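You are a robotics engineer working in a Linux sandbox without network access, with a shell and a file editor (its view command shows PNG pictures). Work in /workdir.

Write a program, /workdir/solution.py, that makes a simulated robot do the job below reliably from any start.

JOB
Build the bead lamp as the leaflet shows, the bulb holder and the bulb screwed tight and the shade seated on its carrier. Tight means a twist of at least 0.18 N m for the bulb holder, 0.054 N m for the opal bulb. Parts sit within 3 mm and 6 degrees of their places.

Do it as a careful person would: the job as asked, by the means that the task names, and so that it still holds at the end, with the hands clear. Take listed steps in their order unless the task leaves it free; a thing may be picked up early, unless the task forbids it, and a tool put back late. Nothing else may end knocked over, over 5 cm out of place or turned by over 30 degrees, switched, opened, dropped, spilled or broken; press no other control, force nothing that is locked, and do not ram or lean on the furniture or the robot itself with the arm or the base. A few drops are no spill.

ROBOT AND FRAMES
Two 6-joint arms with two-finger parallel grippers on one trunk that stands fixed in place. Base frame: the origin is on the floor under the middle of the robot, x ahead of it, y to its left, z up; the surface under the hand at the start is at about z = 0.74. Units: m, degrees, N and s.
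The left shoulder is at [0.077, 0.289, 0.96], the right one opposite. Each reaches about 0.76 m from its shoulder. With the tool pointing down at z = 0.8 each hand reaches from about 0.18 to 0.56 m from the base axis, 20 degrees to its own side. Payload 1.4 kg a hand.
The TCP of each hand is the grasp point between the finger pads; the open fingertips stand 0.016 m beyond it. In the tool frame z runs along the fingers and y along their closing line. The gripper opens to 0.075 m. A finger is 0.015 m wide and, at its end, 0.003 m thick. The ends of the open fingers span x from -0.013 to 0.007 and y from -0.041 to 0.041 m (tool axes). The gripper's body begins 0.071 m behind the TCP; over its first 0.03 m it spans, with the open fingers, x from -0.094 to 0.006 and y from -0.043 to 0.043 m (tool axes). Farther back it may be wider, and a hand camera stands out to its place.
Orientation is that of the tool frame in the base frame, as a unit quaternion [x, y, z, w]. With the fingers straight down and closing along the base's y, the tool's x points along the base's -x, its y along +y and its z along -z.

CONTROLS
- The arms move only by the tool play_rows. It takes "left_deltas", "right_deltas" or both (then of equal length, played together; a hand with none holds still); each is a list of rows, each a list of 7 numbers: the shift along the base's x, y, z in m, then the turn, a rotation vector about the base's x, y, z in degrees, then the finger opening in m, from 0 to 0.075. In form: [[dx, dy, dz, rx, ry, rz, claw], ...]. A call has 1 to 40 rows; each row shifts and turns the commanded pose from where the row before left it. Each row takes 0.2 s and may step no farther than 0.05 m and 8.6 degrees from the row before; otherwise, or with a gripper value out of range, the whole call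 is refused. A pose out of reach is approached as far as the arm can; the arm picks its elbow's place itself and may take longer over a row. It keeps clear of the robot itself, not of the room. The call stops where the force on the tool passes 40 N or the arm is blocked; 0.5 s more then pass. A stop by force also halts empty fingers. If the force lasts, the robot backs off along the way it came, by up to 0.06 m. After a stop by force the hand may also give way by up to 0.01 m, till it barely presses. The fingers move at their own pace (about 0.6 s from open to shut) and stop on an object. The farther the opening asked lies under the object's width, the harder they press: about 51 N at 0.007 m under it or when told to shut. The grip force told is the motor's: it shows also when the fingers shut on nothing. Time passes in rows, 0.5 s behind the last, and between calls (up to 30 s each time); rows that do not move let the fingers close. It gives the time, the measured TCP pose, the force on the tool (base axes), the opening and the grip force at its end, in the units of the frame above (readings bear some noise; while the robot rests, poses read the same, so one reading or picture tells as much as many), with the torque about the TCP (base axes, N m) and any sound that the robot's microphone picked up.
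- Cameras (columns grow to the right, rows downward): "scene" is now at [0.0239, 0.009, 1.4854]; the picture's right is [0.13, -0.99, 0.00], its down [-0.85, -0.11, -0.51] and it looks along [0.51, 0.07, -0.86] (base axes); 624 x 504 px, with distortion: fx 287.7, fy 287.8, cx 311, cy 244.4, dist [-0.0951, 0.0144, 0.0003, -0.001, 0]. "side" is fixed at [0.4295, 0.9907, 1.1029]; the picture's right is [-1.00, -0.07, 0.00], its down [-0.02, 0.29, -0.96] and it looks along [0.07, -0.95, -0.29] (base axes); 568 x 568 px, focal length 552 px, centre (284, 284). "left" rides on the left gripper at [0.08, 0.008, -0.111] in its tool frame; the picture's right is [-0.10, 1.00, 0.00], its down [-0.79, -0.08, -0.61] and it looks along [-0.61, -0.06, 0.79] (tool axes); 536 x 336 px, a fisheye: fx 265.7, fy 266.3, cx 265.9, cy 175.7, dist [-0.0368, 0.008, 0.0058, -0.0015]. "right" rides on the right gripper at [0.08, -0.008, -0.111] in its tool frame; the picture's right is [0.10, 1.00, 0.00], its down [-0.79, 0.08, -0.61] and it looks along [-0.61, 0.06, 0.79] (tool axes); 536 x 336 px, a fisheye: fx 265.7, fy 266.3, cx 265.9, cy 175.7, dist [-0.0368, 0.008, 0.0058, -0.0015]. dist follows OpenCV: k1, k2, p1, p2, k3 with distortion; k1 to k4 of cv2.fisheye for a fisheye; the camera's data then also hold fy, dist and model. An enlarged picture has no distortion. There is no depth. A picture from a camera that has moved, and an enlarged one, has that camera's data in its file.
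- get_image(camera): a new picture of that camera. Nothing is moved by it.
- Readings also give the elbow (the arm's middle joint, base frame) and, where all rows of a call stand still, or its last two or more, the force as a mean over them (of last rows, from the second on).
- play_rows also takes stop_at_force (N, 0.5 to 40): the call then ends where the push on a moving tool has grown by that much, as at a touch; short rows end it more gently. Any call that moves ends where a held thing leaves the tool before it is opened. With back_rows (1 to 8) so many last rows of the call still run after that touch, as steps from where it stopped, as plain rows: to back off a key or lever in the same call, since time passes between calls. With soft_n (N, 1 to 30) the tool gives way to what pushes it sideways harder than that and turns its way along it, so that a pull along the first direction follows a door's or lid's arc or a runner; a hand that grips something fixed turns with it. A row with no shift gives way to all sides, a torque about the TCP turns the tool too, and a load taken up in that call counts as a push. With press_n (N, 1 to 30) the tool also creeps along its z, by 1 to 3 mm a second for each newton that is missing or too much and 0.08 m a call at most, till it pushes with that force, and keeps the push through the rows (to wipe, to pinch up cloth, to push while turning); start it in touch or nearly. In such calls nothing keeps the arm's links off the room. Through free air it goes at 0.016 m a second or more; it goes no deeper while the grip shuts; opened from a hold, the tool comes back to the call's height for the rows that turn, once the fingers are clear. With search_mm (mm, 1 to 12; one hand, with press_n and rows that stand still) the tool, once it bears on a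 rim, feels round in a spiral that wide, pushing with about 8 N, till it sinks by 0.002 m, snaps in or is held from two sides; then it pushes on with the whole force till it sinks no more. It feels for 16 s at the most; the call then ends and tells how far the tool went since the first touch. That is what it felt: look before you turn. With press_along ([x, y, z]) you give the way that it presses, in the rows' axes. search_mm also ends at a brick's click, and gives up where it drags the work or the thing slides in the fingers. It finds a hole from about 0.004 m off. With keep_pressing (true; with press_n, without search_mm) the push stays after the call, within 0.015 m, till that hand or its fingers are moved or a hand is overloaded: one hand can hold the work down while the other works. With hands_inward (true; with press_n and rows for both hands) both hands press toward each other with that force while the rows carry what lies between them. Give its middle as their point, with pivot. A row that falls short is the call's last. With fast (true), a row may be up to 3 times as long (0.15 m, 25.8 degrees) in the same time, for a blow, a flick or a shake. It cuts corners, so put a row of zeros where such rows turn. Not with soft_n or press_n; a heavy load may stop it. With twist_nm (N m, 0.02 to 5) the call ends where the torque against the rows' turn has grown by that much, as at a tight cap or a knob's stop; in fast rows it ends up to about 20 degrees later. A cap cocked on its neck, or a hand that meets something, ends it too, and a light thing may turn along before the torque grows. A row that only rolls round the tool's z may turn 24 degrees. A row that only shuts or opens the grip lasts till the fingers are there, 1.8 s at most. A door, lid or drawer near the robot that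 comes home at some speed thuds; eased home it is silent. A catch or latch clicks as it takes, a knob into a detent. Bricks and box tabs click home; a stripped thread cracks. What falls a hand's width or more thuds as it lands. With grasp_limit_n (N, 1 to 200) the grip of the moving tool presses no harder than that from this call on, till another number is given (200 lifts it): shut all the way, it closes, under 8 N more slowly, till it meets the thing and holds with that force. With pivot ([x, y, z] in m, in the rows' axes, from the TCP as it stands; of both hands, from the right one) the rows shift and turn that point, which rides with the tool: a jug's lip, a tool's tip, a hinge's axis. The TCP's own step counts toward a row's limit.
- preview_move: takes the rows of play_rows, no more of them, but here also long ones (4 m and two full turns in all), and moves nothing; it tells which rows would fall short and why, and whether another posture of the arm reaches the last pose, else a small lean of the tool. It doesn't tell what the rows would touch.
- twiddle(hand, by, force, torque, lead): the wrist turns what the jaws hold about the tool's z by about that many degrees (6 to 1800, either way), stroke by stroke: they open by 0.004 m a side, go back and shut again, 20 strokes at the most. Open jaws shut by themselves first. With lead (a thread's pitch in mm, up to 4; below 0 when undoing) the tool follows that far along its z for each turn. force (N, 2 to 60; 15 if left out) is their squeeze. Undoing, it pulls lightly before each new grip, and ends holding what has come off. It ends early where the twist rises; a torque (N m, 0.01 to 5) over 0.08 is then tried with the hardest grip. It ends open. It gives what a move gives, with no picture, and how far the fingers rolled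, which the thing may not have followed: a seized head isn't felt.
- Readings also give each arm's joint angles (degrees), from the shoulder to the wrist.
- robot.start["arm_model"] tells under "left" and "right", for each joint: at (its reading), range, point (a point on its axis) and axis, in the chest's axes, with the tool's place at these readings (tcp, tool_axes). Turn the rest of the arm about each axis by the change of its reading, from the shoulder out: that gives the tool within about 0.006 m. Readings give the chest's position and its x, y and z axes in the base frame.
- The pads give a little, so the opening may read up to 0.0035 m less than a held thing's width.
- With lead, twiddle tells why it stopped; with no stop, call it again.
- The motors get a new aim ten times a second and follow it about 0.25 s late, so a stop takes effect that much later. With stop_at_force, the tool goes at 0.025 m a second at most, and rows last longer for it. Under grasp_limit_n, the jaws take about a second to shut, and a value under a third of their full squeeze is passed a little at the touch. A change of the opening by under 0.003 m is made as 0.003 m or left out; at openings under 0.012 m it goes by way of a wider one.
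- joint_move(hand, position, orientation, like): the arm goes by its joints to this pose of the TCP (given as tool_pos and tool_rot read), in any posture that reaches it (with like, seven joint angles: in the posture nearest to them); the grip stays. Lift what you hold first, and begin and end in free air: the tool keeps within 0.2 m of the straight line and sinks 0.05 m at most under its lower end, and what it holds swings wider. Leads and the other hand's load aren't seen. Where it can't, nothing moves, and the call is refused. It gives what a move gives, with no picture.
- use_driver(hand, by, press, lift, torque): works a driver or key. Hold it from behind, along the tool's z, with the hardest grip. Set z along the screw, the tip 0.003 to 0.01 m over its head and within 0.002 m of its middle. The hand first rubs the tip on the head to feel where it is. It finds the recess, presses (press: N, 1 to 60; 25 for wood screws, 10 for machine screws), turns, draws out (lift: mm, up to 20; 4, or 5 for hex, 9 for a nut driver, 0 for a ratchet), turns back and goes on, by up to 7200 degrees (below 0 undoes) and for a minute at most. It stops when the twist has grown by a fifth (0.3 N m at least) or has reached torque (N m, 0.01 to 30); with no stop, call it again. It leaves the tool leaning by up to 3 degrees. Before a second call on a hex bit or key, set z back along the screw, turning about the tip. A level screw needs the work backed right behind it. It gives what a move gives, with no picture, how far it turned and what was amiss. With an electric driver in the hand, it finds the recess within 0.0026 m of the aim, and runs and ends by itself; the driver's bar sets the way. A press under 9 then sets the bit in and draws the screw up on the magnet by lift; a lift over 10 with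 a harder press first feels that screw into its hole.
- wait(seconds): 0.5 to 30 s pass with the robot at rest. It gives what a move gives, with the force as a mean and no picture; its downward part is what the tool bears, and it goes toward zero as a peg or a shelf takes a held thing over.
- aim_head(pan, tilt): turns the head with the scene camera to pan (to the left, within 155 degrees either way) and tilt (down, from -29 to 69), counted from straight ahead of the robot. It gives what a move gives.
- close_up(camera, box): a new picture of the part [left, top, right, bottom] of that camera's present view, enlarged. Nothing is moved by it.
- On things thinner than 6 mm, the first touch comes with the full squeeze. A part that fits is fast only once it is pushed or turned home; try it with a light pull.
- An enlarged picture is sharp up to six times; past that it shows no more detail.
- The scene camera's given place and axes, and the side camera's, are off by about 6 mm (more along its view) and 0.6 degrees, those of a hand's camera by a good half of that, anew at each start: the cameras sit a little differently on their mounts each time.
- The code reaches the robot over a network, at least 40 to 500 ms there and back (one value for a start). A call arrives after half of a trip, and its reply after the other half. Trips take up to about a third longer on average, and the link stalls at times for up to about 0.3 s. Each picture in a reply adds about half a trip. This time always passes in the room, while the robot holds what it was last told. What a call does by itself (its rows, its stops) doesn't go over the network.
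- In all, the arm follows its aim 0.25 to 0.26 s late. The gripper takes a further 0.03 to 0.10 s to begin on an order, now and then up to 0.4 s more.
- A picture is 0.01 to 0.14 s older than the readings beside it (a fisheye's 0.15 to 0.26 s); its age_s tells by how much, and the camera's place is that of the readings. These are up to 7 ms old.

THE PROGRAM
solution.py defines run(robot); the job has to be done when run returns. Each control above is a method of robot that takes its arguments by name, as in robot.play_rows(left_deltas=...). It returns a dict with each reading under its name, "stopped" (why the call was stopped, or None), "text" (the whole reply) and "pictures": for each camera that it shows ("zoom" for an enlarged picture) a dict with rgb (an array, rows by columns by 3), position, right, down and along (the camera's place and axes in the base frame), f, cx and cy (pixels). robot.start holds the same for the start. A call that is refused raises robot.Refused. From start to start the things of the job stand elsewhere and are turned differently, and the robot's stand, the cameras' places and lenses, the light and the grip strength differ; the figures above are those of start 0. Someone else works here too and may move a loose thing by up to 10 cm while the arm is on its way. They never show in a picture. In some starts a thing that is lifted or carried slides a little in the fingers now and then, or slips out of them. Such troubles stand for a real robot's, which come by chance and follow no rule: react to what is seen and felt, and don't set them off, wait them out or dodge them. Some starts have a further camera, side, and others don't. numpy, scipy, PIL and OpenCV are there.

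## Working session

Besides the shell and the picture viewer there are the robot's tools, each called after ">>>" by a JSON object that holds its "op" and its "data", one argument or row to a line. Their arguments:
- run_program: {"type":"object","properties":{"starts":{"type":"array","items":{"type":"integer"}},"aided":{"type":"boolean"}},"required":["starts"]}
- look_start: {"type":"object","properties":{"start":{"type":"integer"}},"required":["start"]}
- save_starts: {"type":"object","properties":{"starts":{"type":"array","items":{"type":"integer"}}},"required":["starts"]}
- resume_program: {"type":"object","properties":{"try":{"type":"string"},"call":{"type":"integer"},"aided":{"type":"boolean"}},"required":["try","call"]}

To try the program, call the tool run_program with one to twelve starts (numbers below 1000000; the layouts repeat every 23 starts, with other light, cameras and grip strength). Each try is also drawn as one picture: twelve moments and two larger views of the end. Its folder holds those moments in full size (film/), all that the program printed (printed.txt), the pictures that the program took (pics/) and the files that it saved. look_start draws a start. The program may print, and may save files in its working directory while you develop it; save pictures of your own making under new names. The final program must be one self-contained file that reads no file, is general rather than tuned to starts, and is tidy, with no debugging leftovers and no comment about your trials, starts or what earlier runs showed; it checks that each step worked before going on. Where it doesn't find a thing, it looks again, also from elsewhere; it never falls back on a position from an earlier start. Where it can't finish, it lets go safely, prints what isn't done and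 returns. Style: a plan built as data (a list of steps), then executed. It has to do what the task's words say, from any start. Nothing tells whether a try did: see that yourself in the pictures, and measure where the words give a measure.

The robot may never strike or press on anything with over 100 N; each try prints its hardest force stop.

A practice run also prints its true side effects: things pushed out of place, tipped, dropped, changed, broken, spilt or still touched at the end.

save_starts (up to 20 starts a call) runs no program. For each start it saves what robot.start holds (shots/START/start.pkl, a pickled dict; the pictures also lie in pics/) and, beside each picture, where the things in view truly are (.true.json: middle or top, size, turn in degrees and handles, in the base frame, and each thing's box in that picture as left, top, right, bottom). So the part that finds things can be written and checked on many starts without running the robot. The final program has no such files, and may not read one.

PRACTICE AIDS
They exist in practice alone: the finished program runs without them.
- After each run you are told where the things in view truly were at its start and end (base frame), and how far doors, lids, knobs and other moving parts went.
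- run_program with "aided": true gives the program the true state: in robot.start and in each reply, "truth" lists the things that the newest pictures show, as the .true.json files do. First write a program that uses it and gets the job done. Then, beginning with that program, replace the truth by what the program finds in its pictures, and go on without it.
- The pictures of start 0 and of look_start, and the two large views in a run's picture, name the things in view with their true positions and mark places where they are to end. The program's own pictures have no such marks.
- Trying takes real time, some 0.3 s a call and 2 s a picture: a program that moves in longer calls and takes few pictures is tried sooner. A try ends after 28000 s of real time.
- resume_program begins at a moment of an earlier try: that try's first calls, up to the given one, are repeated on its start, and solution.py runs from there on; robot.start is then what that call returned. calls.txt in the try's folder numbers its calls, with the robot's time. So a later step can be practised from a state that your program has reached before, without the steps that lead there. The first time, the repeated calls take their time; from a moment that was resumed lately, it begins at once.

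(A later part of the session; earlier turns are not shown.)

```bash
cd /workdir; ls; wc -l src/*.py exp/*.py tools/*; cat src/a_geom.py src/b_view.py src/c_shapes.py
```

```text
exp
log.txt
pics
runs
shots
solution.py
src
start0
tools
view
    84 src/a_geom.py
    99 src/b_view.py
   144 src/c_shapes.py
   192 src/d_fit.py
   279 src/e_arm.py
   124 src/f_room.py
   179 src/g_look.py
   217 src/h_scene.py
   136 src/i_grasp.py
   115 src/j_plan.py
   133 src/k_skills.py
    57 exp/collect.py
    68 exp/dev.py
    12 exp/e1.py
    24 exp/e2.py
     8 exp/e3.py
    18 exp/e4.py
    19 exp/e5.py
    83 exp/prims.py
     4 exp/watchdog.py
     8 tools/build.py
    25 tools/common.py
    19 tools/hand0.py
   126 tools/handposes.pkl
    18 tools/kin0.py
     2 tools/lg.sh
     1 tools/mk.sh
    14 tools/mont.py
    11 tools/mos.py
     8 tools/off.py
     2 tools/shapes.pkl
    30 tools/shapes0.py
    15 tools/sv.py
    11 tools/t1.py
    15 tools/t2.py
    45 tools/t3.py
     7 tools/t4.py
    35 tools/t5.py
    29 tools/t6.py
    24 tools/t7.py
    35 tools/t8.py
    19 tools/tsurvey.py
    19 tools/ws.py
  2513 total
import copy
import itertools
import math
from functools import cache, cached_property
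import numpy as np
import cv2
from scipy import ndimage
from scipy.spatial import ConvexHull
from scipy.spatial.transform import Rotation

X, Y, UP = np.eye(3)
TABLE = 0.74


def unit(v):
    v = np.asarray(v, float)
    return v / np.maximum(np.linalg.norm(v, axis=-1, keepdims=True), 1e-12)


def rot(v):
    """Rotation matrices of rotation vectors (radians)."""
    v = np.asarray(v, float)
    return Rotation.from_rotvec(v.reshape(-1, 3)).as_matrix().reshape(v.shape + (3,))


def about(axis, angles):
    return rot(np.multiply.outer(angles, axis))


def rotvec(R):
    return Rotation.from_matrix(R.reshape(-1, 3, 3)).as_rotvec().reshape(R.shape[:-1])


def pose(R=np.eye(3), p=np.zeros(3)):
    T = np.zeros(np.broadcast_shapes(np.shape(R)[:-2], np.shape(p)[:-1]) + (4, 4))
    T[..., :3, :3], T[..., :3, 3], T[..., 3, 3] = R, p, 1
    return T


def inv(T):
    R = np.swapaxes(T[..., :3, :3], -1, -2)
    return pose(R, -(R @ T[..., :3, 3:])[..., 0])


def apply(T, points):
    if T.ndim == 2:
        return np.asarray(points) @ T[:3, :3].T + T[:3, 3]
    return np.asarray(points) @ np.swapaxes(T[..., :3, :3], -1, -2) + T[..., None, :3, 3]


def shifted(T, shift):
    return pose(p=shift) @ T


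def turned(T, R, point):
    """T turned by R about a point."""
    return pose(R, point - R @ point) @ T


def gap(A, B):
    """The shift and the turn that lead from pose A to pose B."""
    return np.r_[B[:3, 3] - A[:3, 3], rotvec(B[:3, :3] @ A[:3, :3].T)]


def line(A, B, count):
    """Poses on the straight way from A to B."""
    way = np.outer(np.linspace(0, 1, count), gap(A, B))
    return pose(rot(way[:, 3:]) @ A[:3, :3], A[:3, 3] + way[:, :3])


def angle(a, b):
    return math.degrees(math.acos(np.clip(unit(a) @ unit(b), -1, 1)))


def turn_onto(a, b):
    """The least rotation that takes direction a to b."""
    axis = np.cross(a, b)
    if np.linalg.norm(axis) < 1e-9:
        axis = np.cross(a, [0.6, 0.8, 0.0])
    return rot(unit(axis) * math.radians(angle(a, b)))


class Trouble(Exception):
    """A step did not go as planned."""
from a_geom import *


# Log RGB to tones: brightness, red over green, green over blue.
TONES = np.array([[1 / 3, 2, 0], [1 / 3, -2, 2], [1 / 3, 0, -2]], np.float32)
EDGE = 0.025
# The range of each colour's tones, counted from the table's, just inside its outline.
COLOURS = {
    "brass": ((-1.1, 0.3, 0.7), (0.1, 0.8, 1.7)),
    "foot": ((-1.1, 0.42, 0.35), (0.0, 0.75, 0.85)),
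    "blue": ((-1.0, -1.0, -1.4), (0.0, -0.22, -0.5)),
    "cream": ((-0.4, -0.08, -0.05), (0.6, 0.12, 0.22)),
    "red": ((-1.1, 0.5, -0.15), (-0.1, 1.6, 0.22)),
    "green": ((-1.0, -0.95, 0.05), (0.1, -0.28, 0.45)),
    "rope": ((-1.0, 0.18, 0.28), (-0.1, 0.42, 0.6)),
    "walnut": ((-1.3, 0.2, 0.15), (-0.35, 0.48, 0.45)),
    "black": ((-1.7, -0.08, -0.2), (-0.7, 0.15, 0.12)),
    "opal": ((-0.4, -0.15, -0.32), (0.7, 0.05, 0.03)),
    "steel": ((-0.9, -0.1, -0.15), (0.1, 0.15, 0.15)),
    "hole": ((-2.5, -1.5, -1.5), (-0.4, 2.0, 1.5)),
    "robot": ((-2.0, -0.3, -0.55), (-0.6, 0.08, 0.0)),
}
# How far (m) gloss or a rough surface can move the edge that shows from the true outline.
BLUR = {"blue": 0.0016, "red": 0.001, "green": 0.0008, "rope": 0.0006}


def likeness(tones, colour):
    """How well tones suit a colour, from 0 to 1."""
    low, high = np.float32(COLOURS[colour])
    excess = np.maximum(np.maximum(low - tones, tones - high), 0) / np.float32([0.25, 0.12, 0.16])
    return np.exp(-0.5 * (excess ** 2).sum(-1))


class View:
    """A picture together with its camera. T maps camera axes to the world."""

    def __init__(self, picture, name="scene"):
        self.name = name
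        self.rgb = np.ascontiguousarray(picture["rgb"], np.uint8)
        self.height, self.width = self.rgb.shape[:2]
        R = np.array([picture["right"], picture["down"], picture["along"]], float).T
        self.T = pose(Rotation.from_matrix(R).as_matrix(), picture["position"])
        self.f = float(picture["f"])
        self.focal = np.array([self.f, picture.get("fy", self.f)], float)
        self.centre = np.array([picture["cx"], picture["cy"]], float) - 0.5
        self.model = picture.get("model") if "dist" in picture else None
        self.dist = np.array(picture.get("dist", []), float)
        self.image = cv2.GaussianBlur(self.rgb.astype(np.float32), (0, 0), 0.6) + 12
        self.table, self.maps = np.zeros(3, np.float32), {}

    def tones(self, colours):
        """Colours of this picture as tones, counted from the table's."""
        return np.log(colours) @ TONES - self.table

    def pixels(self, Pc):
        """Pixels of points given in the camera's axes."""
        xy = Pc[..., :2] / np.maximum(Pc[..., 2:], 1e-3)
        if self.model == "fisheye":
            r = np.maximum(np.linalg.norm(Pc[..., :2], axis=-1, keepdims=True), 1e-9)
            t = np.minimum(np.arctan2(r, Pc[..., 2:]), 1.5)
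            xy = Pc[..., :2] / r * t * np.polyval(np.r_[self.dist[::-1], 1.0], t * t)
        elif self.model:
            k1, k2, p1, p2, k3 = self.dist
            x, y = xy[..., 0], xy[..., 1]
            r2 = np.minimum(x * x + y * y, 4.0)
            s = 1 + r2 * (k1 + r2 * (k2 + r2 * k3))
            xy = np.stack([x * s + 2 * p1 * x * y + p2 * (r2 + 2 * x * x),
                           y * s + 2 * p2 * x * y + p1 * (r2 + 2 * y * y)], -1)
        return xy * self.focal + self.centre

    def project(self, P):
        return self.pixels(apply(inv(self.T), P))

    def inside(self, uv, margin=0.0):
        return ((uv[..., 0] >= margin) & (uv[..., 0] <= self.width - 1 - margin)
                & (uv[..., 1] >= margin) & (uv[..., 1] <= self.height - 1 - margin))

    def cut(self, points, margin):
        """The part of this view that shows the points."""
        uv, size = self.project(points), np.array([self.width, self.height])
        low = np.clip(uv.min(0) - margin, 0, size - 16).astype(int)
        high = np.clip(uv.max(0) + margin, low + 16, size).astype(int)
        part = copy.copy(self)
        part.image = self.image[low[1]:high[1], low[0]:high[0]]
        part.centre, (part.width, part.height), part.maps = self.centre - low, high - low, {}
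        return part

    def map(self, shrink, kind):
        """The shrunk picture's "tones", their slopes "x" and "y", or their likeness to a colour."""
        if (shrink, kind) not in self.maps:
            if kind == "tones":
                small = cv2.resize(self.image, None, fx=1 / shrink, fy=1 / shrink, interpolation=cv2.INTER_AREA)
                result = self.tones(cv2.GaussianBlur(small, (0, 0), 0.9))
            elif kind in ("x", "y"):
                result = cv2.Sobel(self.map(shrink, "tones"), -1, int(kind == "x"), int(kind == "y"), scale=0.125)
            else:
                result = likeness(self.map(shrink, "tones"), kind).astype(np.float32)
            self.maps[shrink, kind] = result
        return self.maps[shrink, kind]
from b_view import *


class Piece:
    """A convex piece of a thing, or (with facing) a flat mark on one such as a hole."""

    def __init__(self, points, colour, coarse=None, facing=None):
        self.points, self.colour, self.facing = np.asarray(points, float), colour, facing
        self.middle = (self.points.min(0) + self.points.max(0)) / 2
        self.radius = np.linalg.norm(self.points - self.middle, axis=1).max()
        if facing is None:
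            self.hull = ConvexHull(self.points if coarse is None else coarse)
            self.planes = np.unique(self.hull.equations.round(5), axis=0)

    def moved(self, T):
        coarse = apply(T, self.hull.points) if self.facing is None else None
        return Piece(apply(T, self.points), self.colour, coarse, None if self.facing is None else T[:3, :3] @ self.facing)

    def dots(self):
        """Points spread evenly over its surface."""
        corners = self.hull.points[self.hull.simplices]
        dense = np.vstack([(corners * t + np.roll(corners, 1, 1) * (1 - t)).reshape(-1, 3) for t in np.arange(8) / 8])
        apart, chosen = np.linalg.norm(dense - self.middle, axis=1) + 1, []
        while apart.max() > max(0.008, 0.2 * self.radius):
            chosen.append(dense[apart.argmax()])
            apart = np.minimum(apart, np.linalg.norm(dense - chosen[-1], axis=1))
        return np.array(chosen)

    def hides(self, eye, points, margin):
        """Which of the points this piece, grown by margin, hides from the eye."""
        n, d = self.planes[:, :3], self.planes[:, 3] - margin
        rays = points - eye
        speed = rays @ n.T
        t = -(n @ eye + d) / np.where(np.abs(speed) < 1e-12, 1e-12, speed)
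        enter = np.where(speed < 0, t, 0.0).max(1)
        leave = np.where(speed >= 0, t, 1.0).min(1)
        return enter < np.minimum(leave, 1.0)


def rings(profile, count):
    a = np.arange(count) * 2 * np.pi / count
    return np.array([[r * c, r * s, z] for r, z in profile
                     for c, s in zip(np.cos(a), np.sin(a))]) / 1000


def lathe(profile, colour):
    """A turned piece from (radius, height) pairs in mm."""
    few = list(profile[::max(1, len(profile) // 7)]) + [profile[-1]]
    return Piece(rings(profile, 72), colour, rings(few, 16))


def disc(radius, z, colour, facing=1):
    return Piece(rings([(radius, z)], 72), colour, facing=np.array([0.0, 0.0, facing]))


def prism(outline, low, high, colour, turn=0.0):
    """An (x, z) outline in mm drawn out along y, then turned about z by degrees."""
    points = np.array([[x, y, z] for x, z in outline for y in (low, high)]) / 1000
    return Piece(points @ rot(UP * np.radians(turn)).T, colour)


def oval(radius, half, z, power, count=33):
    a = np.linspace(-np.pi / 2, np.pi / 2, count)
    r, h = np.abs(np.cos(a)), np.abs(np.sin(a))
    s = (r ** power + h ** power) ** (-1 / power)
    return list(zip(np.maximum(radius * r * s, 0.01), z + half * np.sin(a) * s))


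class Thing:
    """A rigid thing: its pieces, its pose T, and how unsure (m) its place is."""

    def __init__(self, name, pieces, T=None):
        self.name, self.pieces, self.doubt = name, pieces, 0.003
        self.T = np.eye(4) if T is None else T.copy()
        corners = np.vstack([p.points for p in pieces])
        self.middle = (corners.min(0) + corners.max(0)) / 2
        self.radius = np.linalg.norm(corners - self.middle, axis=1).max()

    @cached_property
    def dots(self):
        return np.vstack([piece.dots() for piece in self.pieces if piece.facing is None])

    def distance(self, points, far=0.06):
        """How far the points lie outside it, up to far."""
        local = apply(inv(self.T), points)
        result = np.full(len(local), far)
        for piece in self.pieces:
            if piece.facing is None:
                near = ((local - piece.middle) ** 2).sum(1) < (piece.radius + far) ** 2
                if near.any():
                    outside = (local[near] @ piece.planes[:, :3].T + piece.planes[:, 3]).max(1)
                    result[near] = np.minimum(result[near], outside)
        return result

    def hides(self, eye, points, margin):
        eye, points = (apply(inv(self.T), p) for p in (eye, points))
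        return np.any([piece.hides(eye, points, margin) for piece in self.pieces if piece.facing is None], 0)

    @property
    def centre(self):
        return apply(self.T, self.middle)

    @property
    def axis(self):
        return self.T[:3, 2]

    def at(self, z):
        """The point of its axis at this height (m) over its lower end."""
        return self.T[:3, 3] + z * self.T[:3, 2]


def bead(colour, radius, height):
    t = np.sin(np.linspace(-np.pi / 2, np.pi / 2, 29))
    r = (radius - 0.2) * (0.75 - 0.14 * t * t + 0.25 * np.sqrt(1 - np.abs(t) ** 4.7))
    return [lathe(list(zip(r, height / 2 * (1 + t))), colour),
            disc(5.45, height - 1.5, "hole"), disc(5.45, 1.5, "hole", -1)]


def carrier():
    pieces = [lathe([(13, 0), (13, 14.4), (12.3, 15.1)], "brass"), disc(5.3, 14.9, "hole")]
    for turn in (0, 90, 180, 270):
        pieces += [prism([(10, 0), (82.8, 0), (82.8, 2.6), (10, 2.6)], -3.9, 3.9, "brass", turn),
                   prism([(79.8, 2.6), (82.8, 0), (87, 12.6), (84, 13.1)], -3.9, 3.9, "brass", turn)]
    return pieces


BEADS = ("blue", "cream", "red", "green")
# Each part stands on its z = 0, with z along its axis.
SHAPES = {
    "foot": [lathe([(64.8, 0), (65.8, 1), (65.8, 17), (64.3, 18.5), (8, 22)], "foot"),
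             lathe([(4.85, 22), (4.85, 169), (3.9, 170)], "brass")],
    "blue": bead("blue", 29, 38),
    "cream": bead("cream", 26, 33),
    "red": bead("red", 23, 29),
    "green": bead("green", 20, 24),
    "carrier": carrier(),
    "holder": [lathe([(10.3, 0), (13.3, 5.9), (13.3, 13)], "brass"),
               lathe([(13.1, 13), (13.1, 42)], "black"), disc(5.3, 0.9, "hole", -1)],
    "bulb": [lathe(oval(22.4, 22.4, 47.5, 2), "opal"), lathe([(7, 16.8), (8.9, 19.8), (12.4, 31)], "opal"),
             lathe([(3.5, 0), (6.7, 3), (6.7, 16.8)], "steel")],
    "shade": [lathe([(77.2, 0), (78.3, 2), (26.7, 116.4)], "rope"),
              lathe([(24, 116.4), (26.7, 130), (24.7, 132)], "rope"), disc(22.6, 132, "hole")],
    "block": [prism([(-30, 0), (30, 0), (30, 22), (-30, 22)], -30, 30, "walnut"), disc(7.5, 22, "hole")],
}
```

```bash
cd /workdir; cat src/d_fit.py src/e_arm.py
```

```text
from c_shapes import *


def outline(view, thing, others=(), spacing=5.0, most=90):
    """Visible edge points of a thing: world points, pixels, outward normals, colour names."""
    M = inv(view.T) @ thing.T
    eye = inv(M)[:3, 3]
    found = []
    for piece in thing.pieces:
        if piece.colour is None or piece.facing is not None and piece.facing @ unit(eye - piece.middle) < 0.2:
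            continue
        Pc = apply(M, piece.points)
        if Pc[:, 2].min() < 0.012:
            continue
        ring = cv2.convexHull((1000 * Pc[:, :2] / Pc[:, 2:]).astype(np.float32), returnPoints=False)[:, 0]
        ring = np.r_[ring, ring[0]]
        uv = view.pixels(Pc[ring])
        length = np.r_[0, np.cumsum(np.linalg.norm(np.diff(uv, axis=0), axis=1) + 1e-9)]
        count = int(np.clip(length[-1] / spacing, 8, most))
        s = (np.arange(count) + 0.37) * length[-1] / count
        P, before, after = (np.stack([np.interp(s + d, length, piece.points[ring, k], period=length[-1])
                                      for k in range(3)], 1) for d in (0, -1.5, 1.5))
        tangent = view.pixels(apply(M, after)) - view.pixels(apply(M, before))
        normal = tangent[:, ::-1] * [1, -1] / (np.linalg.norm(tangent, axis=1, keepdims=True) + 1e-9)
        keep = view.inside(view.pixels(apply(M, P)), 4)
        for other in thing.pieces:
            if other is not piece and other.facing is None:
                mark = piece.facing is not None
                keep &= ~other.hides(eye, P + 0.002 * piece.facing if mark else P, -0.0001 if mark else 0.0004)
        found.append((P[keep], normal[keep], np.full(keep.sum(), piece.colour, object)))
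    if not found:
        return np.zeros((0, 3)), np.zeros((0, 2)), np.zeros((0, 2)), np.zeros(0, object)
    P, normal, colour = (np.concatenate(part) for part in zip(*found))
    P = apply(thing.T, P)
    keep = np.ones(len(P), bool)
    rays = P - view.T[:3, 3]
    rays /= np.linalg.norm(rays, axis=1, keepdims=True)
    for other in others:
        if other is thing:
            continue
        back = inv(other.T)
        for piece in other.pieces:
            if piece.facing is None:
                towards = apply(other.T, piece.middle) - view.T[:3, 3]
                near = keep & (towards @ towards - (rays @ towards) ** 2 < (piece.radius + 0.004) ** 2)
                if near.any():
                    margin = 0.0015 if piece.colour in ("robot", None) else 0.0005
                    keep[near] = ~piece.hides(apply(back, view.T[:3, 3]), apply(back, P[near]), margin)
    return P[keep], view.project(P[keep]), normal[keep], colour[keep]


def sample(image, uv):
    uv = uv.astype(np.float32)
    flat = uv.reshape(len(uv), -1, 2)
    out = cv2.remap(image, flat[..., 0], flat[..., 1], cv2.INTER_LINEAR, borderMode=cv2.BORDER_REPLICATE)
    return out.reshape(uv.shape[:-1] + image.shape[2:])


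def snap(view, uv, normal, colour, reach, inset):
    """For each edge point: the offset (px) of the likeliest edge along its normal, and its quality.

    The thing's own colour is looked for inset pixels inside the edge."""
    half = int(reach) + inset + 4
    s = np.arange(-half, half + 1.0)
    tangent = normal[:, ::-1] * [1, -1]
    line = uv[:, None] + s[None, :, None] * normal[:, None]
    colours = np.mean([sample(view.image, line + k * tangent[:, None]) for k in (-2, -1, 0, 1, 2)], 0)
    slope = ndimage.gaussian_filter1d(colours, 1.0, axis=1, order=1)
    slope = slope / colours.mean(1, keepdims=True) @ TONES
    edge = np.where((colour == "hole")[:, None], slope[..., 0].clip(0), np.linalg.norm(slope, axis=2))
    within = view.tones(np.roll(ndimage.uniform_filter1d(colours, 3, axis=1), inset, axis=1))
    quality = edge / (edge + EDGE)
    for name in set(colour):
        quality[colour == name] *= likeness(within[colour == name], name)
    peak = (edge >= np.roll(edge, 1, 1)) & (edge > np.roll(edge, -1, 1)) & (np.abs(s) <= reach + 0.5)
    best = np.argmax(peak * quality * np.exp(-0.5 * (s / reach) ** 2), 1).clip(1, 2 * half - 1)
    rows = np.arange(len(uv))
    a, b, c = (edge[rows, best + k] for k in (-1, 0, 1))
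    offset = s[best] + np.clip(0.5 * (a - c) / np.minimum(a - 2 * b + c, -1e-9), -0.5, 0.5)
    return offset, (peak * quality)[rows, best]


def slide(view, uv, normal, colour, reach):
    """The shift (px) of a whole outline that fits the picture best, and its score."""
    k = 1.5 ** max(0, math.ceil(math.log(reach / 20, 1.5)))
    n = int(reach / k) + 1
    size = (2 * n + 1, 2 * n + 1)
    total = np.zeros(size)
    step = max(1, len(uv) // 120)
    for p, d, name in zip(((uv + 0.5) / k - 0.5)[::step], normal[::step], colour[::step]):
        ex, ey = (cv2.getRectSubPix(view.map(k, kind), size, tuple(p)) for kind in "xy")
        across, along = (np.linalg.norm(ex * a + ey * b, axis=2) for a, b in (d, (-d[1], d[0])))
        edge = np.maximum(across - along, 0)
        total += edge / (edge + EDGE) * cv2.getRectSubPix(view.map(k, name), size, tuple(p - 2 * d))
    total /= len(uv[::step])
    gy, gx = np.mgrid[-n:n + 1, -n:n + 1]
    i = np.argmax(total * (1 - 0.15 * (gx * gx + gy * gy) / n ** 2))
    return np.array([gx.flat[i], gy.flat[i]]) * k, total.flat[i]


class Free:
    """Views and things that may shift and turn together about a point, with this covariance."""

    def __init__(self, members, point, cov):
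        self.members, self.point, self.cov = members, np.array(point, float), cov
        self.basis = np.linalg.cholesky(cov + 1e-14 * np.eye(6))
        self.x = np.zeros(6)

    def move(self, dx):
        self.x += dx
        step = self.basis @ dx
        for member in self.members:
            member.T = shifted(turned(member.T, rot(step[3:]), self.point), step[:3])
        self.point = self.point + step[:3]


def spread(shift, turn, axes=np.eye(3)):
    """The covariance of a pose that is unsure by so many m and degrees along the axes."""
    basis = np.kron(np.eye(2), axes) * np.r_[np.broadcast_to(shift, 3), np.radians(np.broadcast_to(turn, 3))]
    return basis @ basis.T


def edge_rows(view, thing, frees, P, normal):
    """How the edge points move along their normals (px) with each freedom."""
    uv = view.project(P)
    g = np.stack([((view.project(P + 1e-5 * e) - uv) * normal).sum(1) for e in np.eye(3)], 1) / 1e-5
    rows = []
    for free in frees:
        sign = any(m is thing for m in free.members) - any(m is view for m in free.members)
        rows.append(sign * np.c_[g, np.cross(P - free.point, g)] @ free.basis)
    return np.hstack(rows), np.linalg.norm(g, axis=1)


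def fit(pairs, frees, others=(), search=0.0, reaches=(0.004, 0.002, 0.001, 0.0006)):
    """Move the freedoms till each (view, thing) pair's outline lies on the picture's edges.

    With search (m), each outline is first slid to its best place that near. Gives for
    each pair the share of its outline that was met, and the number of its points."""
    for reach in ([search] if search else []) + list(reaches):
        sliding = search and reach == search
        J, r, w, scale, spans = [], [], [], [], []
        for view, thing in pairs:
            P, uv, normal, colour = outline(view, thing, others)
            spans.append(len(P) if len(P) >= 8 else 0)
            if not spans[-1]:
                continue
            rows, gain = edge_rows(view, thing, frees, P, normal)
            gain = np.median(gain)
            blur = np.array([min(BLUR.get(name, 0.0) * gain, 2.5) for name in colour])
            if sliding:
                shift, score = slide(view, uv, normal, colour, reach * gain)
                offset, quality = normal @ shift, np.full(len(P), score)
                width = max(2.0, 0.15 * reach * gain)
            else:
                pixels = float(np.clip(reach * gain, 2.5, 40))
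                offset, quality = snap(view, uv, normal, colour, pixels, max(3, int(0.0017 * gain)))
                offset += 0.5 * blur * (thing.name in BEADS)
                width = pixels / 3
            noise = np.hypot(math.hypot(0.35, 0.00012 * gain), 0.7 * blur) * max(1.0, math.sqrt(len(P) / 25))
            J.append(rows)
            r.append(offset)
            w.append(np.c_[quality, noise ** -2])
            scale.append(np.hypot(width, blur))
        if not J:
            return [(0.0, 0)] * len(pairs)
        J, r, w, scale = np.vstack(J), np.concatenate(r), np.vstack(w), np.concatenate(scale)
        x = np.concatenate([free.x for free in frees])
        dx = np.zeros(len(x))
        for widen in (8, 4, 2, 1, 1, 0.7) if sliding else (2, 1, 1, 0.7):
            weight = w[:, 0] ** 2 * w[:, 1] / (1 + ((r - J @ dx) / (scale * widen)) ** 2) ** 2
            H = (J.T * weight) @ J + np.eye(len(x))
            dx = np.linalg.solve(H, (J.T * weight) @ r - x)
        cov = np.linalg.inv(H)
        for i, free in enumerate(frees):
            free.move(dx[6 * i:6 * i + 6])
            free.cov = free.basis @ cov[6 * i:6 * i + 6, 6 * i:6 * i + 6] @ free.basis.T
    met = (w[:, 0] > 0.3) & (np.abs(r - J @ dx) < np.maximum(1.2 * scale, 1.0))
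    return [(float(part.mean()) if len(part) else 0.0, len(part)) for part in np.split(met, np.cumsum(spans)[:-1])]


def ranked(views, thing, poses, others, search):
    """The poses in the order of how well the thing's outline, slid by up to search (m), fits the views."""
    scores, trial = np.zeros(len(poses)), copy.copy(thing)
    others = [other for other in others if other is not thing]
    for view in views:
        gain = view.f / np.linalg.norm(apply(poses[0], thing.middle) - view.T[:3, 3])
        view = view.cut(apply(poses, thing.dots).reshape(-1, 3), 1.5 * search * gain + 12)
        for i, trial.T in enumerate(poses):
            P, uv, normal, colour = outline(view, trial, others, max(4.0, 0.003 * gain))
            if len(P) >= 10:
                scores[i] += (slide(view, uv, normal, colour, max(2.0, search * gain))[1] - 0.25) * len(P)
    return poses[np.argsort(-scores)]
from d_fit import *

UPPER_ARM, FOREARM, WRIST = np.array([0, 0, 0.264]), np.array([0.245, 0, 0.06]), np.array([0.074, 0, 0])
TOOL = np.array([0.044, 0, 0.1663])
TOOL_AXES = np.array([[0, 0, 1], [0, 1, 0], [-1, 0, 0.0]])
LOWEST, HIGHEST = np.radians([[-110, -60, -66, -85, -76, -114], [110, 112, 76, 85, 76, 114]])
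FRICTION = np.radians([0.22, 0.58, 0.38, 0.33, 0.42, 0.42])
STIFFNESS = np.array([80, 80, 80, 9, 10, 10.0])
OPEN = 0.075


def chain(q):
    """Tool poses for joint angles q, with a point on and the direction of each joint's axis.

    All is counted from the point of the first axis that lies level with the shoulder."""
    R1 = about(UP, q[..., 0])
    R2, R3, R4 = (R1 @ about(Y, q[..., 1:k].sum(-1)) for k in (2, 3, 4))
    R5 = R4 @ about(UP, q[..., 4])
    R = R5 @ about(X, q[..., 5]) @ TOOL_AXES
    shoulder = 0.02 * R1[..., 0]
    elbow = shoulder + R2 @ UPPER_ARM
    cuff = elbow + R3 @ FOREARM
    wrist = cuff + R4 @ WRIST
    points = np.stack([0 * wrist, shoulder, elbow, cuff, wrist, wrist], -2)
    axes = np.stack([R1[..., 2], R1[..., 1], R1[..., 1], R1[..., 1], R4[..., 2], R5[..., 0]], -2)
    return pose(R, wrist + R @ TOOL), points, axes


def joints(T):
    """The joint angles of tool poses; those out of reach come with a straight elbow."""
    wrist = T[..., :3, 3] - T[..., :3, :3] @ TOOL
    q1 = np.arctan2(wrist[..., 1], wrist[..., 0])
    Q = about(UP, -q1) @ T[..., :3, :3] @ TOOL_AXES.T
    pitch = np.arctan2(-Q[..., 2, 0], Q[..., 0, 0])
    out = np.hypot(wrist[..., 0], wrist[..., 1]) - 0.02 - WRIST[0] * np.cos(pitch)
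    up = wrist[..., 2] + WRIST[0] * np.sin(pitch)
    a, b = UPPER_ARM[2], np.linalg.norm(FOREARM)
    bend = np.arccos(np.clip((out * out + up * up - a * a - b * b) / (2 * a * b), -1, 1))
    q2 = np.arctan2(out, up) - np.arctan2(b * np.sin(bend), a + b * np.cos(bend))
    q3 = bend - math.atan2(FOREARM[0], FOREARM[2])
    return np.stack([q1, q2, q3, pitch - q2 - q3, np.arcsin(np.clip(Q[..., 1, 0], -1, 1)),
                     np.arctan2(-Q[..., 1, 2], Q[..., 1, 1])], -1)


def levers(q):
    """The lever (m) of the hand's weight about each joint."""
    T, points, axes = chain(q)
    middle = T[..., :3, 3] + T[..., :3, :3] @ [-0.03, 0, -0.085]
    return (np.cross(middle[..., None, :] - points, -UP) * axes).sum(-1)


class Calibration:
    """A Kalman filter for how an arm truly stands against what its motors read.

    Its rows: the base's and the tool's misplacement, and for each joint an offset,
    a sag under weight, a backlash, and a rest that holds only near the last look."""

    SPREAD = np.array([[0.009, 0.009, 0.007, 0.015, 0.02, 0.015],
                       [0.0015, 0.0015, 0.0015, 0.007, 0.007, 0.007],
                       np.radians([1.5, 1.5, 1.5, 1.8, 1.8, 3.0]),
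                       np.radians([0.0, 2.0, 2.0, 3.0, 3.0, 3.0]),
                       np.radians([0.1, 0.05, 0.05, 0.06, 0.08, 0.1]),
                       np.radians([0.1, 0.1, 0.12, 0.18, 0.18, 0.2])])

    def __init__(self, origin):
        self.origin = origin
        self.x = np.zeros((6, 6))
        self.x[4, 0] = -math.radians(0.2)
        self.P = np.diag(self.SPREAD.ravel() ** 2)

    @property
    def base(self):
        return self.origin @ pose(rot(self.x[0, 3:]), self.x[0, :3])

    @property
    def tool(self):
        return pose(rot(self.x[1, 3:]), self.x[1, :3])

    def errors(self, q, sense):
        """How far the links stand from the motors, which last turned in this sense."""
        return self.x[2] + self.x[3] * levers(q) + self.x[4] * sense + self.x[5]

    def angles(self, motors, sense):
        return motors + self.errors(motors + self.errors(motors, sense), sense)

    def forward(self, q):
        return self.base @ chain(q)[0] @ self.tool

    def inverse(self, T):
        return joints(inv(self.base) @ T @ inv(self.tool))

    def rates(self, q, sense):
        """How the tool shifts and turns with each of the filter's values."""
        T, points, axes = chain(q)
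        turns = np.r_[np.cross(axes, T[:3, 3] - points).T, axes.T]
        base = np.eye(6)
        base[:3, 3:] = np.cross(np.eye(3), T[:3, 3]).T
        H = np.hstack([base, np.kron(np.eye(2), T[:3, :3]), turns, turns * levers(q), turns * sense, turns])
        return np.kron(np.eye(2), self.base[:3, :3]) @ H

    def age(self, travel):
        """Let the local rest fade as the joints travel so many radians."""
        keep = np.ones((6, 6))
        keep[5] = math.exp(-travel / 0.5 - 0.03)
        self.x *= keep
        keep = keep.ravel()
        self.P = self.P * np.outer(keep, keep) + np.diag((1 - keep ** 2) * self.SPREAD.ravel() ** 2)

    def doubt(self, motors, sense):
        H = self.rates(self.angles(motors, sense), sense)
        return H @ self.P @ H.T

    def learn(self, motors, sense, T, cov):
        """Take in that the tool was seen at T, with this remaining covariance."""
        H = self.rates(self.angles(motors, sense), sense)
        S = H @ self.P @ H.T
        K = self.P @ H.T @ np.linalg.inv(S)
        for _ in range(3):
            self.x += (K @ gap(self.forward(self.angles(motors, sense)), T)).reshape(6, 6)
        self.P = self.P - K @ (S - cov) @ K.T


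def finger_pieces(opening):
    """The gripper in tool axes: sections (z, x from, x to, thickness) in mm."""
    sections = [(16.9, -5.8, 3.1, 0.1), (13, -12.2, 6.7, 0.2), (-28, -39.3, 8.4, 10),
                (-52, -56.5, 8.4, 20.2), (-71, -70, 8.4, 26)]
    pieces = [prism([(-94, -71), (8, -71), (8, -101), (-94, -101)], -45, 45, None),
              prism([(-80, -101), (-8, -101), (-8, -220), (-80, -220)], -38, 38, None)]
    for side in (1, -1):
        for part, colour in ((sections[:3], "robot"), (sections[2:4], "robot"), (sections[3:], None)):
            points = [[x, side * (500 * opening + 0.9 + y), z] for z, low, high, thick in part
                      for x, y in ((low, 0), (high, 0), (high, thick), (low, 2.5))]
            pieces.append(Piece(np.array(points) / 1000, colour))
    return pieces


class Arm:
    """One arm: where it truly is, what it holds, and its moves."""

    def __init__(self, robot, side):
        start = robot.start
        self.robot, self.side = robot, side
        chest = pose(Rotation.from_matrix(np.array(start["chest axes"]).T).as_matrix(), start["chest position"])
        points = start["arm_model"][side]["point"]
        self.origin = chest @ pose(p=[points[0][0], points[0][1], points[1][2]])
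        self.model = Calibration(self.origin)
        self.read(start)
        self.command, self.sense, self.bias = self.motors.copy(), np.zeros(6), np.zeros(6)
        self.claw, self.push = OPEN, np.zeros(6)
        self.mount = inv(self.reading) @ View(start["pictures"][side]).T
        self.held, self.grip, self.width = None, None, 0.0
        self.tone = None

    def read(self, reply):
        self.reading = pose(Rotation.from_quat(reply[self.side + "_tool_rot"]).as_matrix(),
                            reply[self.side + "_tool_pos"])
        self.motors = joints(inv(self.origin) @ self.reading)
        self.opening = reply[self.side + "_opening"]

    @property
    def q(self):
        return self.model.angles(self.motors, self.sense)

    @property
    def T(self):
        return self.model.forward(self.q)

    def solve(self, T):
        """Joint angles for tool poses, and the room (radians) that they leave to the joints' ends."""
        q = self.model.inverse(T)
        motors = q - self.model.x[2]
        return q, np.minimum(motors - LOWEST, HIGHEST - motors).min(-1)

    @property
    def hand(self):
        return Thing("hand", finger_pieces(self.opening), self.T)

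    def carry(self):
        if self.held is not None:
            self.held.T = self.T @ self.grip

    def play(self, commands, rest=0, **options):
        """Send the motors through these angles, then stand for rest rows. Gives why it stopped."""
        commands = np.vstack([self.command] + list(commands))
        commands = np.vstack([commands] + [commands[-1]] * rest)
        T, rows = self.origin @ chain(commands)[0], []
        for A, B in zip(T, T[1:]):
            step = gap(A, B) * [1, 1, 1, 180 / np.pi, 180 / np.pi, 180 / np.pi]
            parts = int(max(np.linalg.norm(step[:3]) / 0.049, np.linalg.norm(step[3:]) / 8.5)) + 1
            rows += [np.r_[step / parts, self.claw].round(6)] * parts
        before, stopped = self.motors, None
        for part in np.array_split(rows, math.ceil(len(rows) / 40)):
            reply = self.robot.play_rows(**{self.side + "_deltas": part.tolist()}, **options)
            self.read(reply)
            stopped = reply["stopped"]
            if stopped:
                break
        self.command = self.motors if stopped else commands[-1]
        self.model.age(np.abs(self.motors - before).max())
        self.carry()
        if self.held is not None and (self.opening < self.width - 0.008 or "left the tool" in (stopped or "")):
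            thing, self.held = self.held, None
            raise Trouble("the %s slipped out of the fingers" % thing.name)
        return stopped

    def jacobian(self, q, point=None):
        """How a point of the tool (the TCP if none) shifts and the tool turns with each joint."""
        T, points, axes = chain(q)
        point = T[:3, 3] if point is None else apply(inv(self.model.base), point)
        return np.kron(np.eye(2), self.model.base[:3, :3]) @ np.r_[np.cross(axes, point - points).T, axes.T]

    def follow(self, path, pace=1.0, push=None, free=True, rest=1, **options):
        """Move along a path of true joint angles, leading the motors by their friction and backlash.

        push is the force and torque that the tool comes to exert on the way. In free
        air the motors' lag at the end is noted, to be allowed for in the next move."""
        path = np.vstack([self.q, path])
        T = chain(path)[0]
        rows = np.max([np.linalg.norm(np.diff(T[:, :3, 3], axis=0), axis=1) / 0.036,
                       np.linalg.norm(rotvec(T[1:, :3, :3] @ np.swapaxes(T[:-1, :3, :3], 1, 2)), axis=1) / 0.1,
                       np.abs(np.diff(path, axis=0)).max(1) / 0.11], 0) / pace
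        rows = np.r_[0, np.cumsum(rows + 1e-9)]
        old, new = self.push, self.push if push is None else np.r_[push, np.zeros(6 - len(push))]
        count = int(max(rows[-1], np.linalg.norm(new - old) / 1.5))
        steps = np.ones(count + 1) if count < 2 else np.r_[0.5, np.ones(count), 0.5]
        times = np.cumsum(steps) / steps.sum()
        lag = self.command - self.motors - self.bias - old @ self.jacobian(path[0]) / STIFFNESS
        resting = (np.abs(lag) < 1.6 * FRICTION) & (old == new).all()
        aim, commands = path[0], []
        for time in times:
            q = np.array([np.interp(time * rows[-1], rows, path[:, j]) for j in range(6)])
            moves = (q - aim) * self.sense > np.where(resting, 0.0005, 0)
            moves |= np.abs(q - aim) > 0.0022
            resting &= ~moves
            self.sense, aim = np.where(moves, np.sign(q - aim), self.sense), np.where(moves, q, aim)
            lead = FRICTION * self.sense + (old + time * (new - old)) @ self.jacobian(q) / STIFFNESS
            commands.append(np.where(resting, self.command, aim - self.model.errors(aim, self.sense) + self.bias + lead))
        self.push = new
        stopped = self.play(commands, rest, **options)
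        if free and not stopped:
            error = self.command - self.motors - lead - self.bias
            self.bias += np.where(resting, 0, error - np.clip(error / 2, -0.0025, 0.0025))
        return stopped

    def move(self, T, pace=0.5, **options):
        """Move the tool straight to a pose."""
        q, spare = self.solve(line(self.T, T, 12)[1:])
        if spare.min() < -0.045:
            raise Trouble("a place is out of the %s arm's reach" % self.side)
        return self.follow(q, pace, **options)

    def settle(self, T, within=0.0007, point=None):
        """Bring a point of the tool over its place at pose T. Each joint that moves adds
        an error of its own, so as few as will do are moved."""
        weights = np.array([1, 1, 0.3, 0.04, 0.04, 0.015])
        point = pose(p=np.zeros(3) if point is None else apply(inv(self.T), point))
        for _ in range(5):
            q, now = self.q, self.T @ point
            miss = weights * gap(now, T @ point)
            if np.linalg.norm(miss) < within:
                break
            if np.linalg.norm(miss) > 0.005:
                self.move(T, 0.4)
                continue
            J = weights[:, None] * self.jacobian(q, now[:3, 3])
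            best, step = 0.8 * miss @ miss, None
            for used in itertools.product((0, 1), repeat=6):
                noise = (J * used * 0.3 * (FRICTION + 0.003)) ** 2
                dq = np.linalg.solve((J * used).T @ (J * used) + 1e-5 * np.eye(6), (J * used).T @ miss)
                expected = ((miss - J @ dq) ** 2).sum() + noise.sum()
                if expected < best:
                    best, step = expected, dq
            if step is None:
                break
            self.follow([q + step], 0.3)

    def set_claw(self, opening, force=None):
        self.claw = float(np.clip(opening, 0, OPEN))
        return self.play([], 1, **({"grasp_limit_n": force} if force else {}))
```

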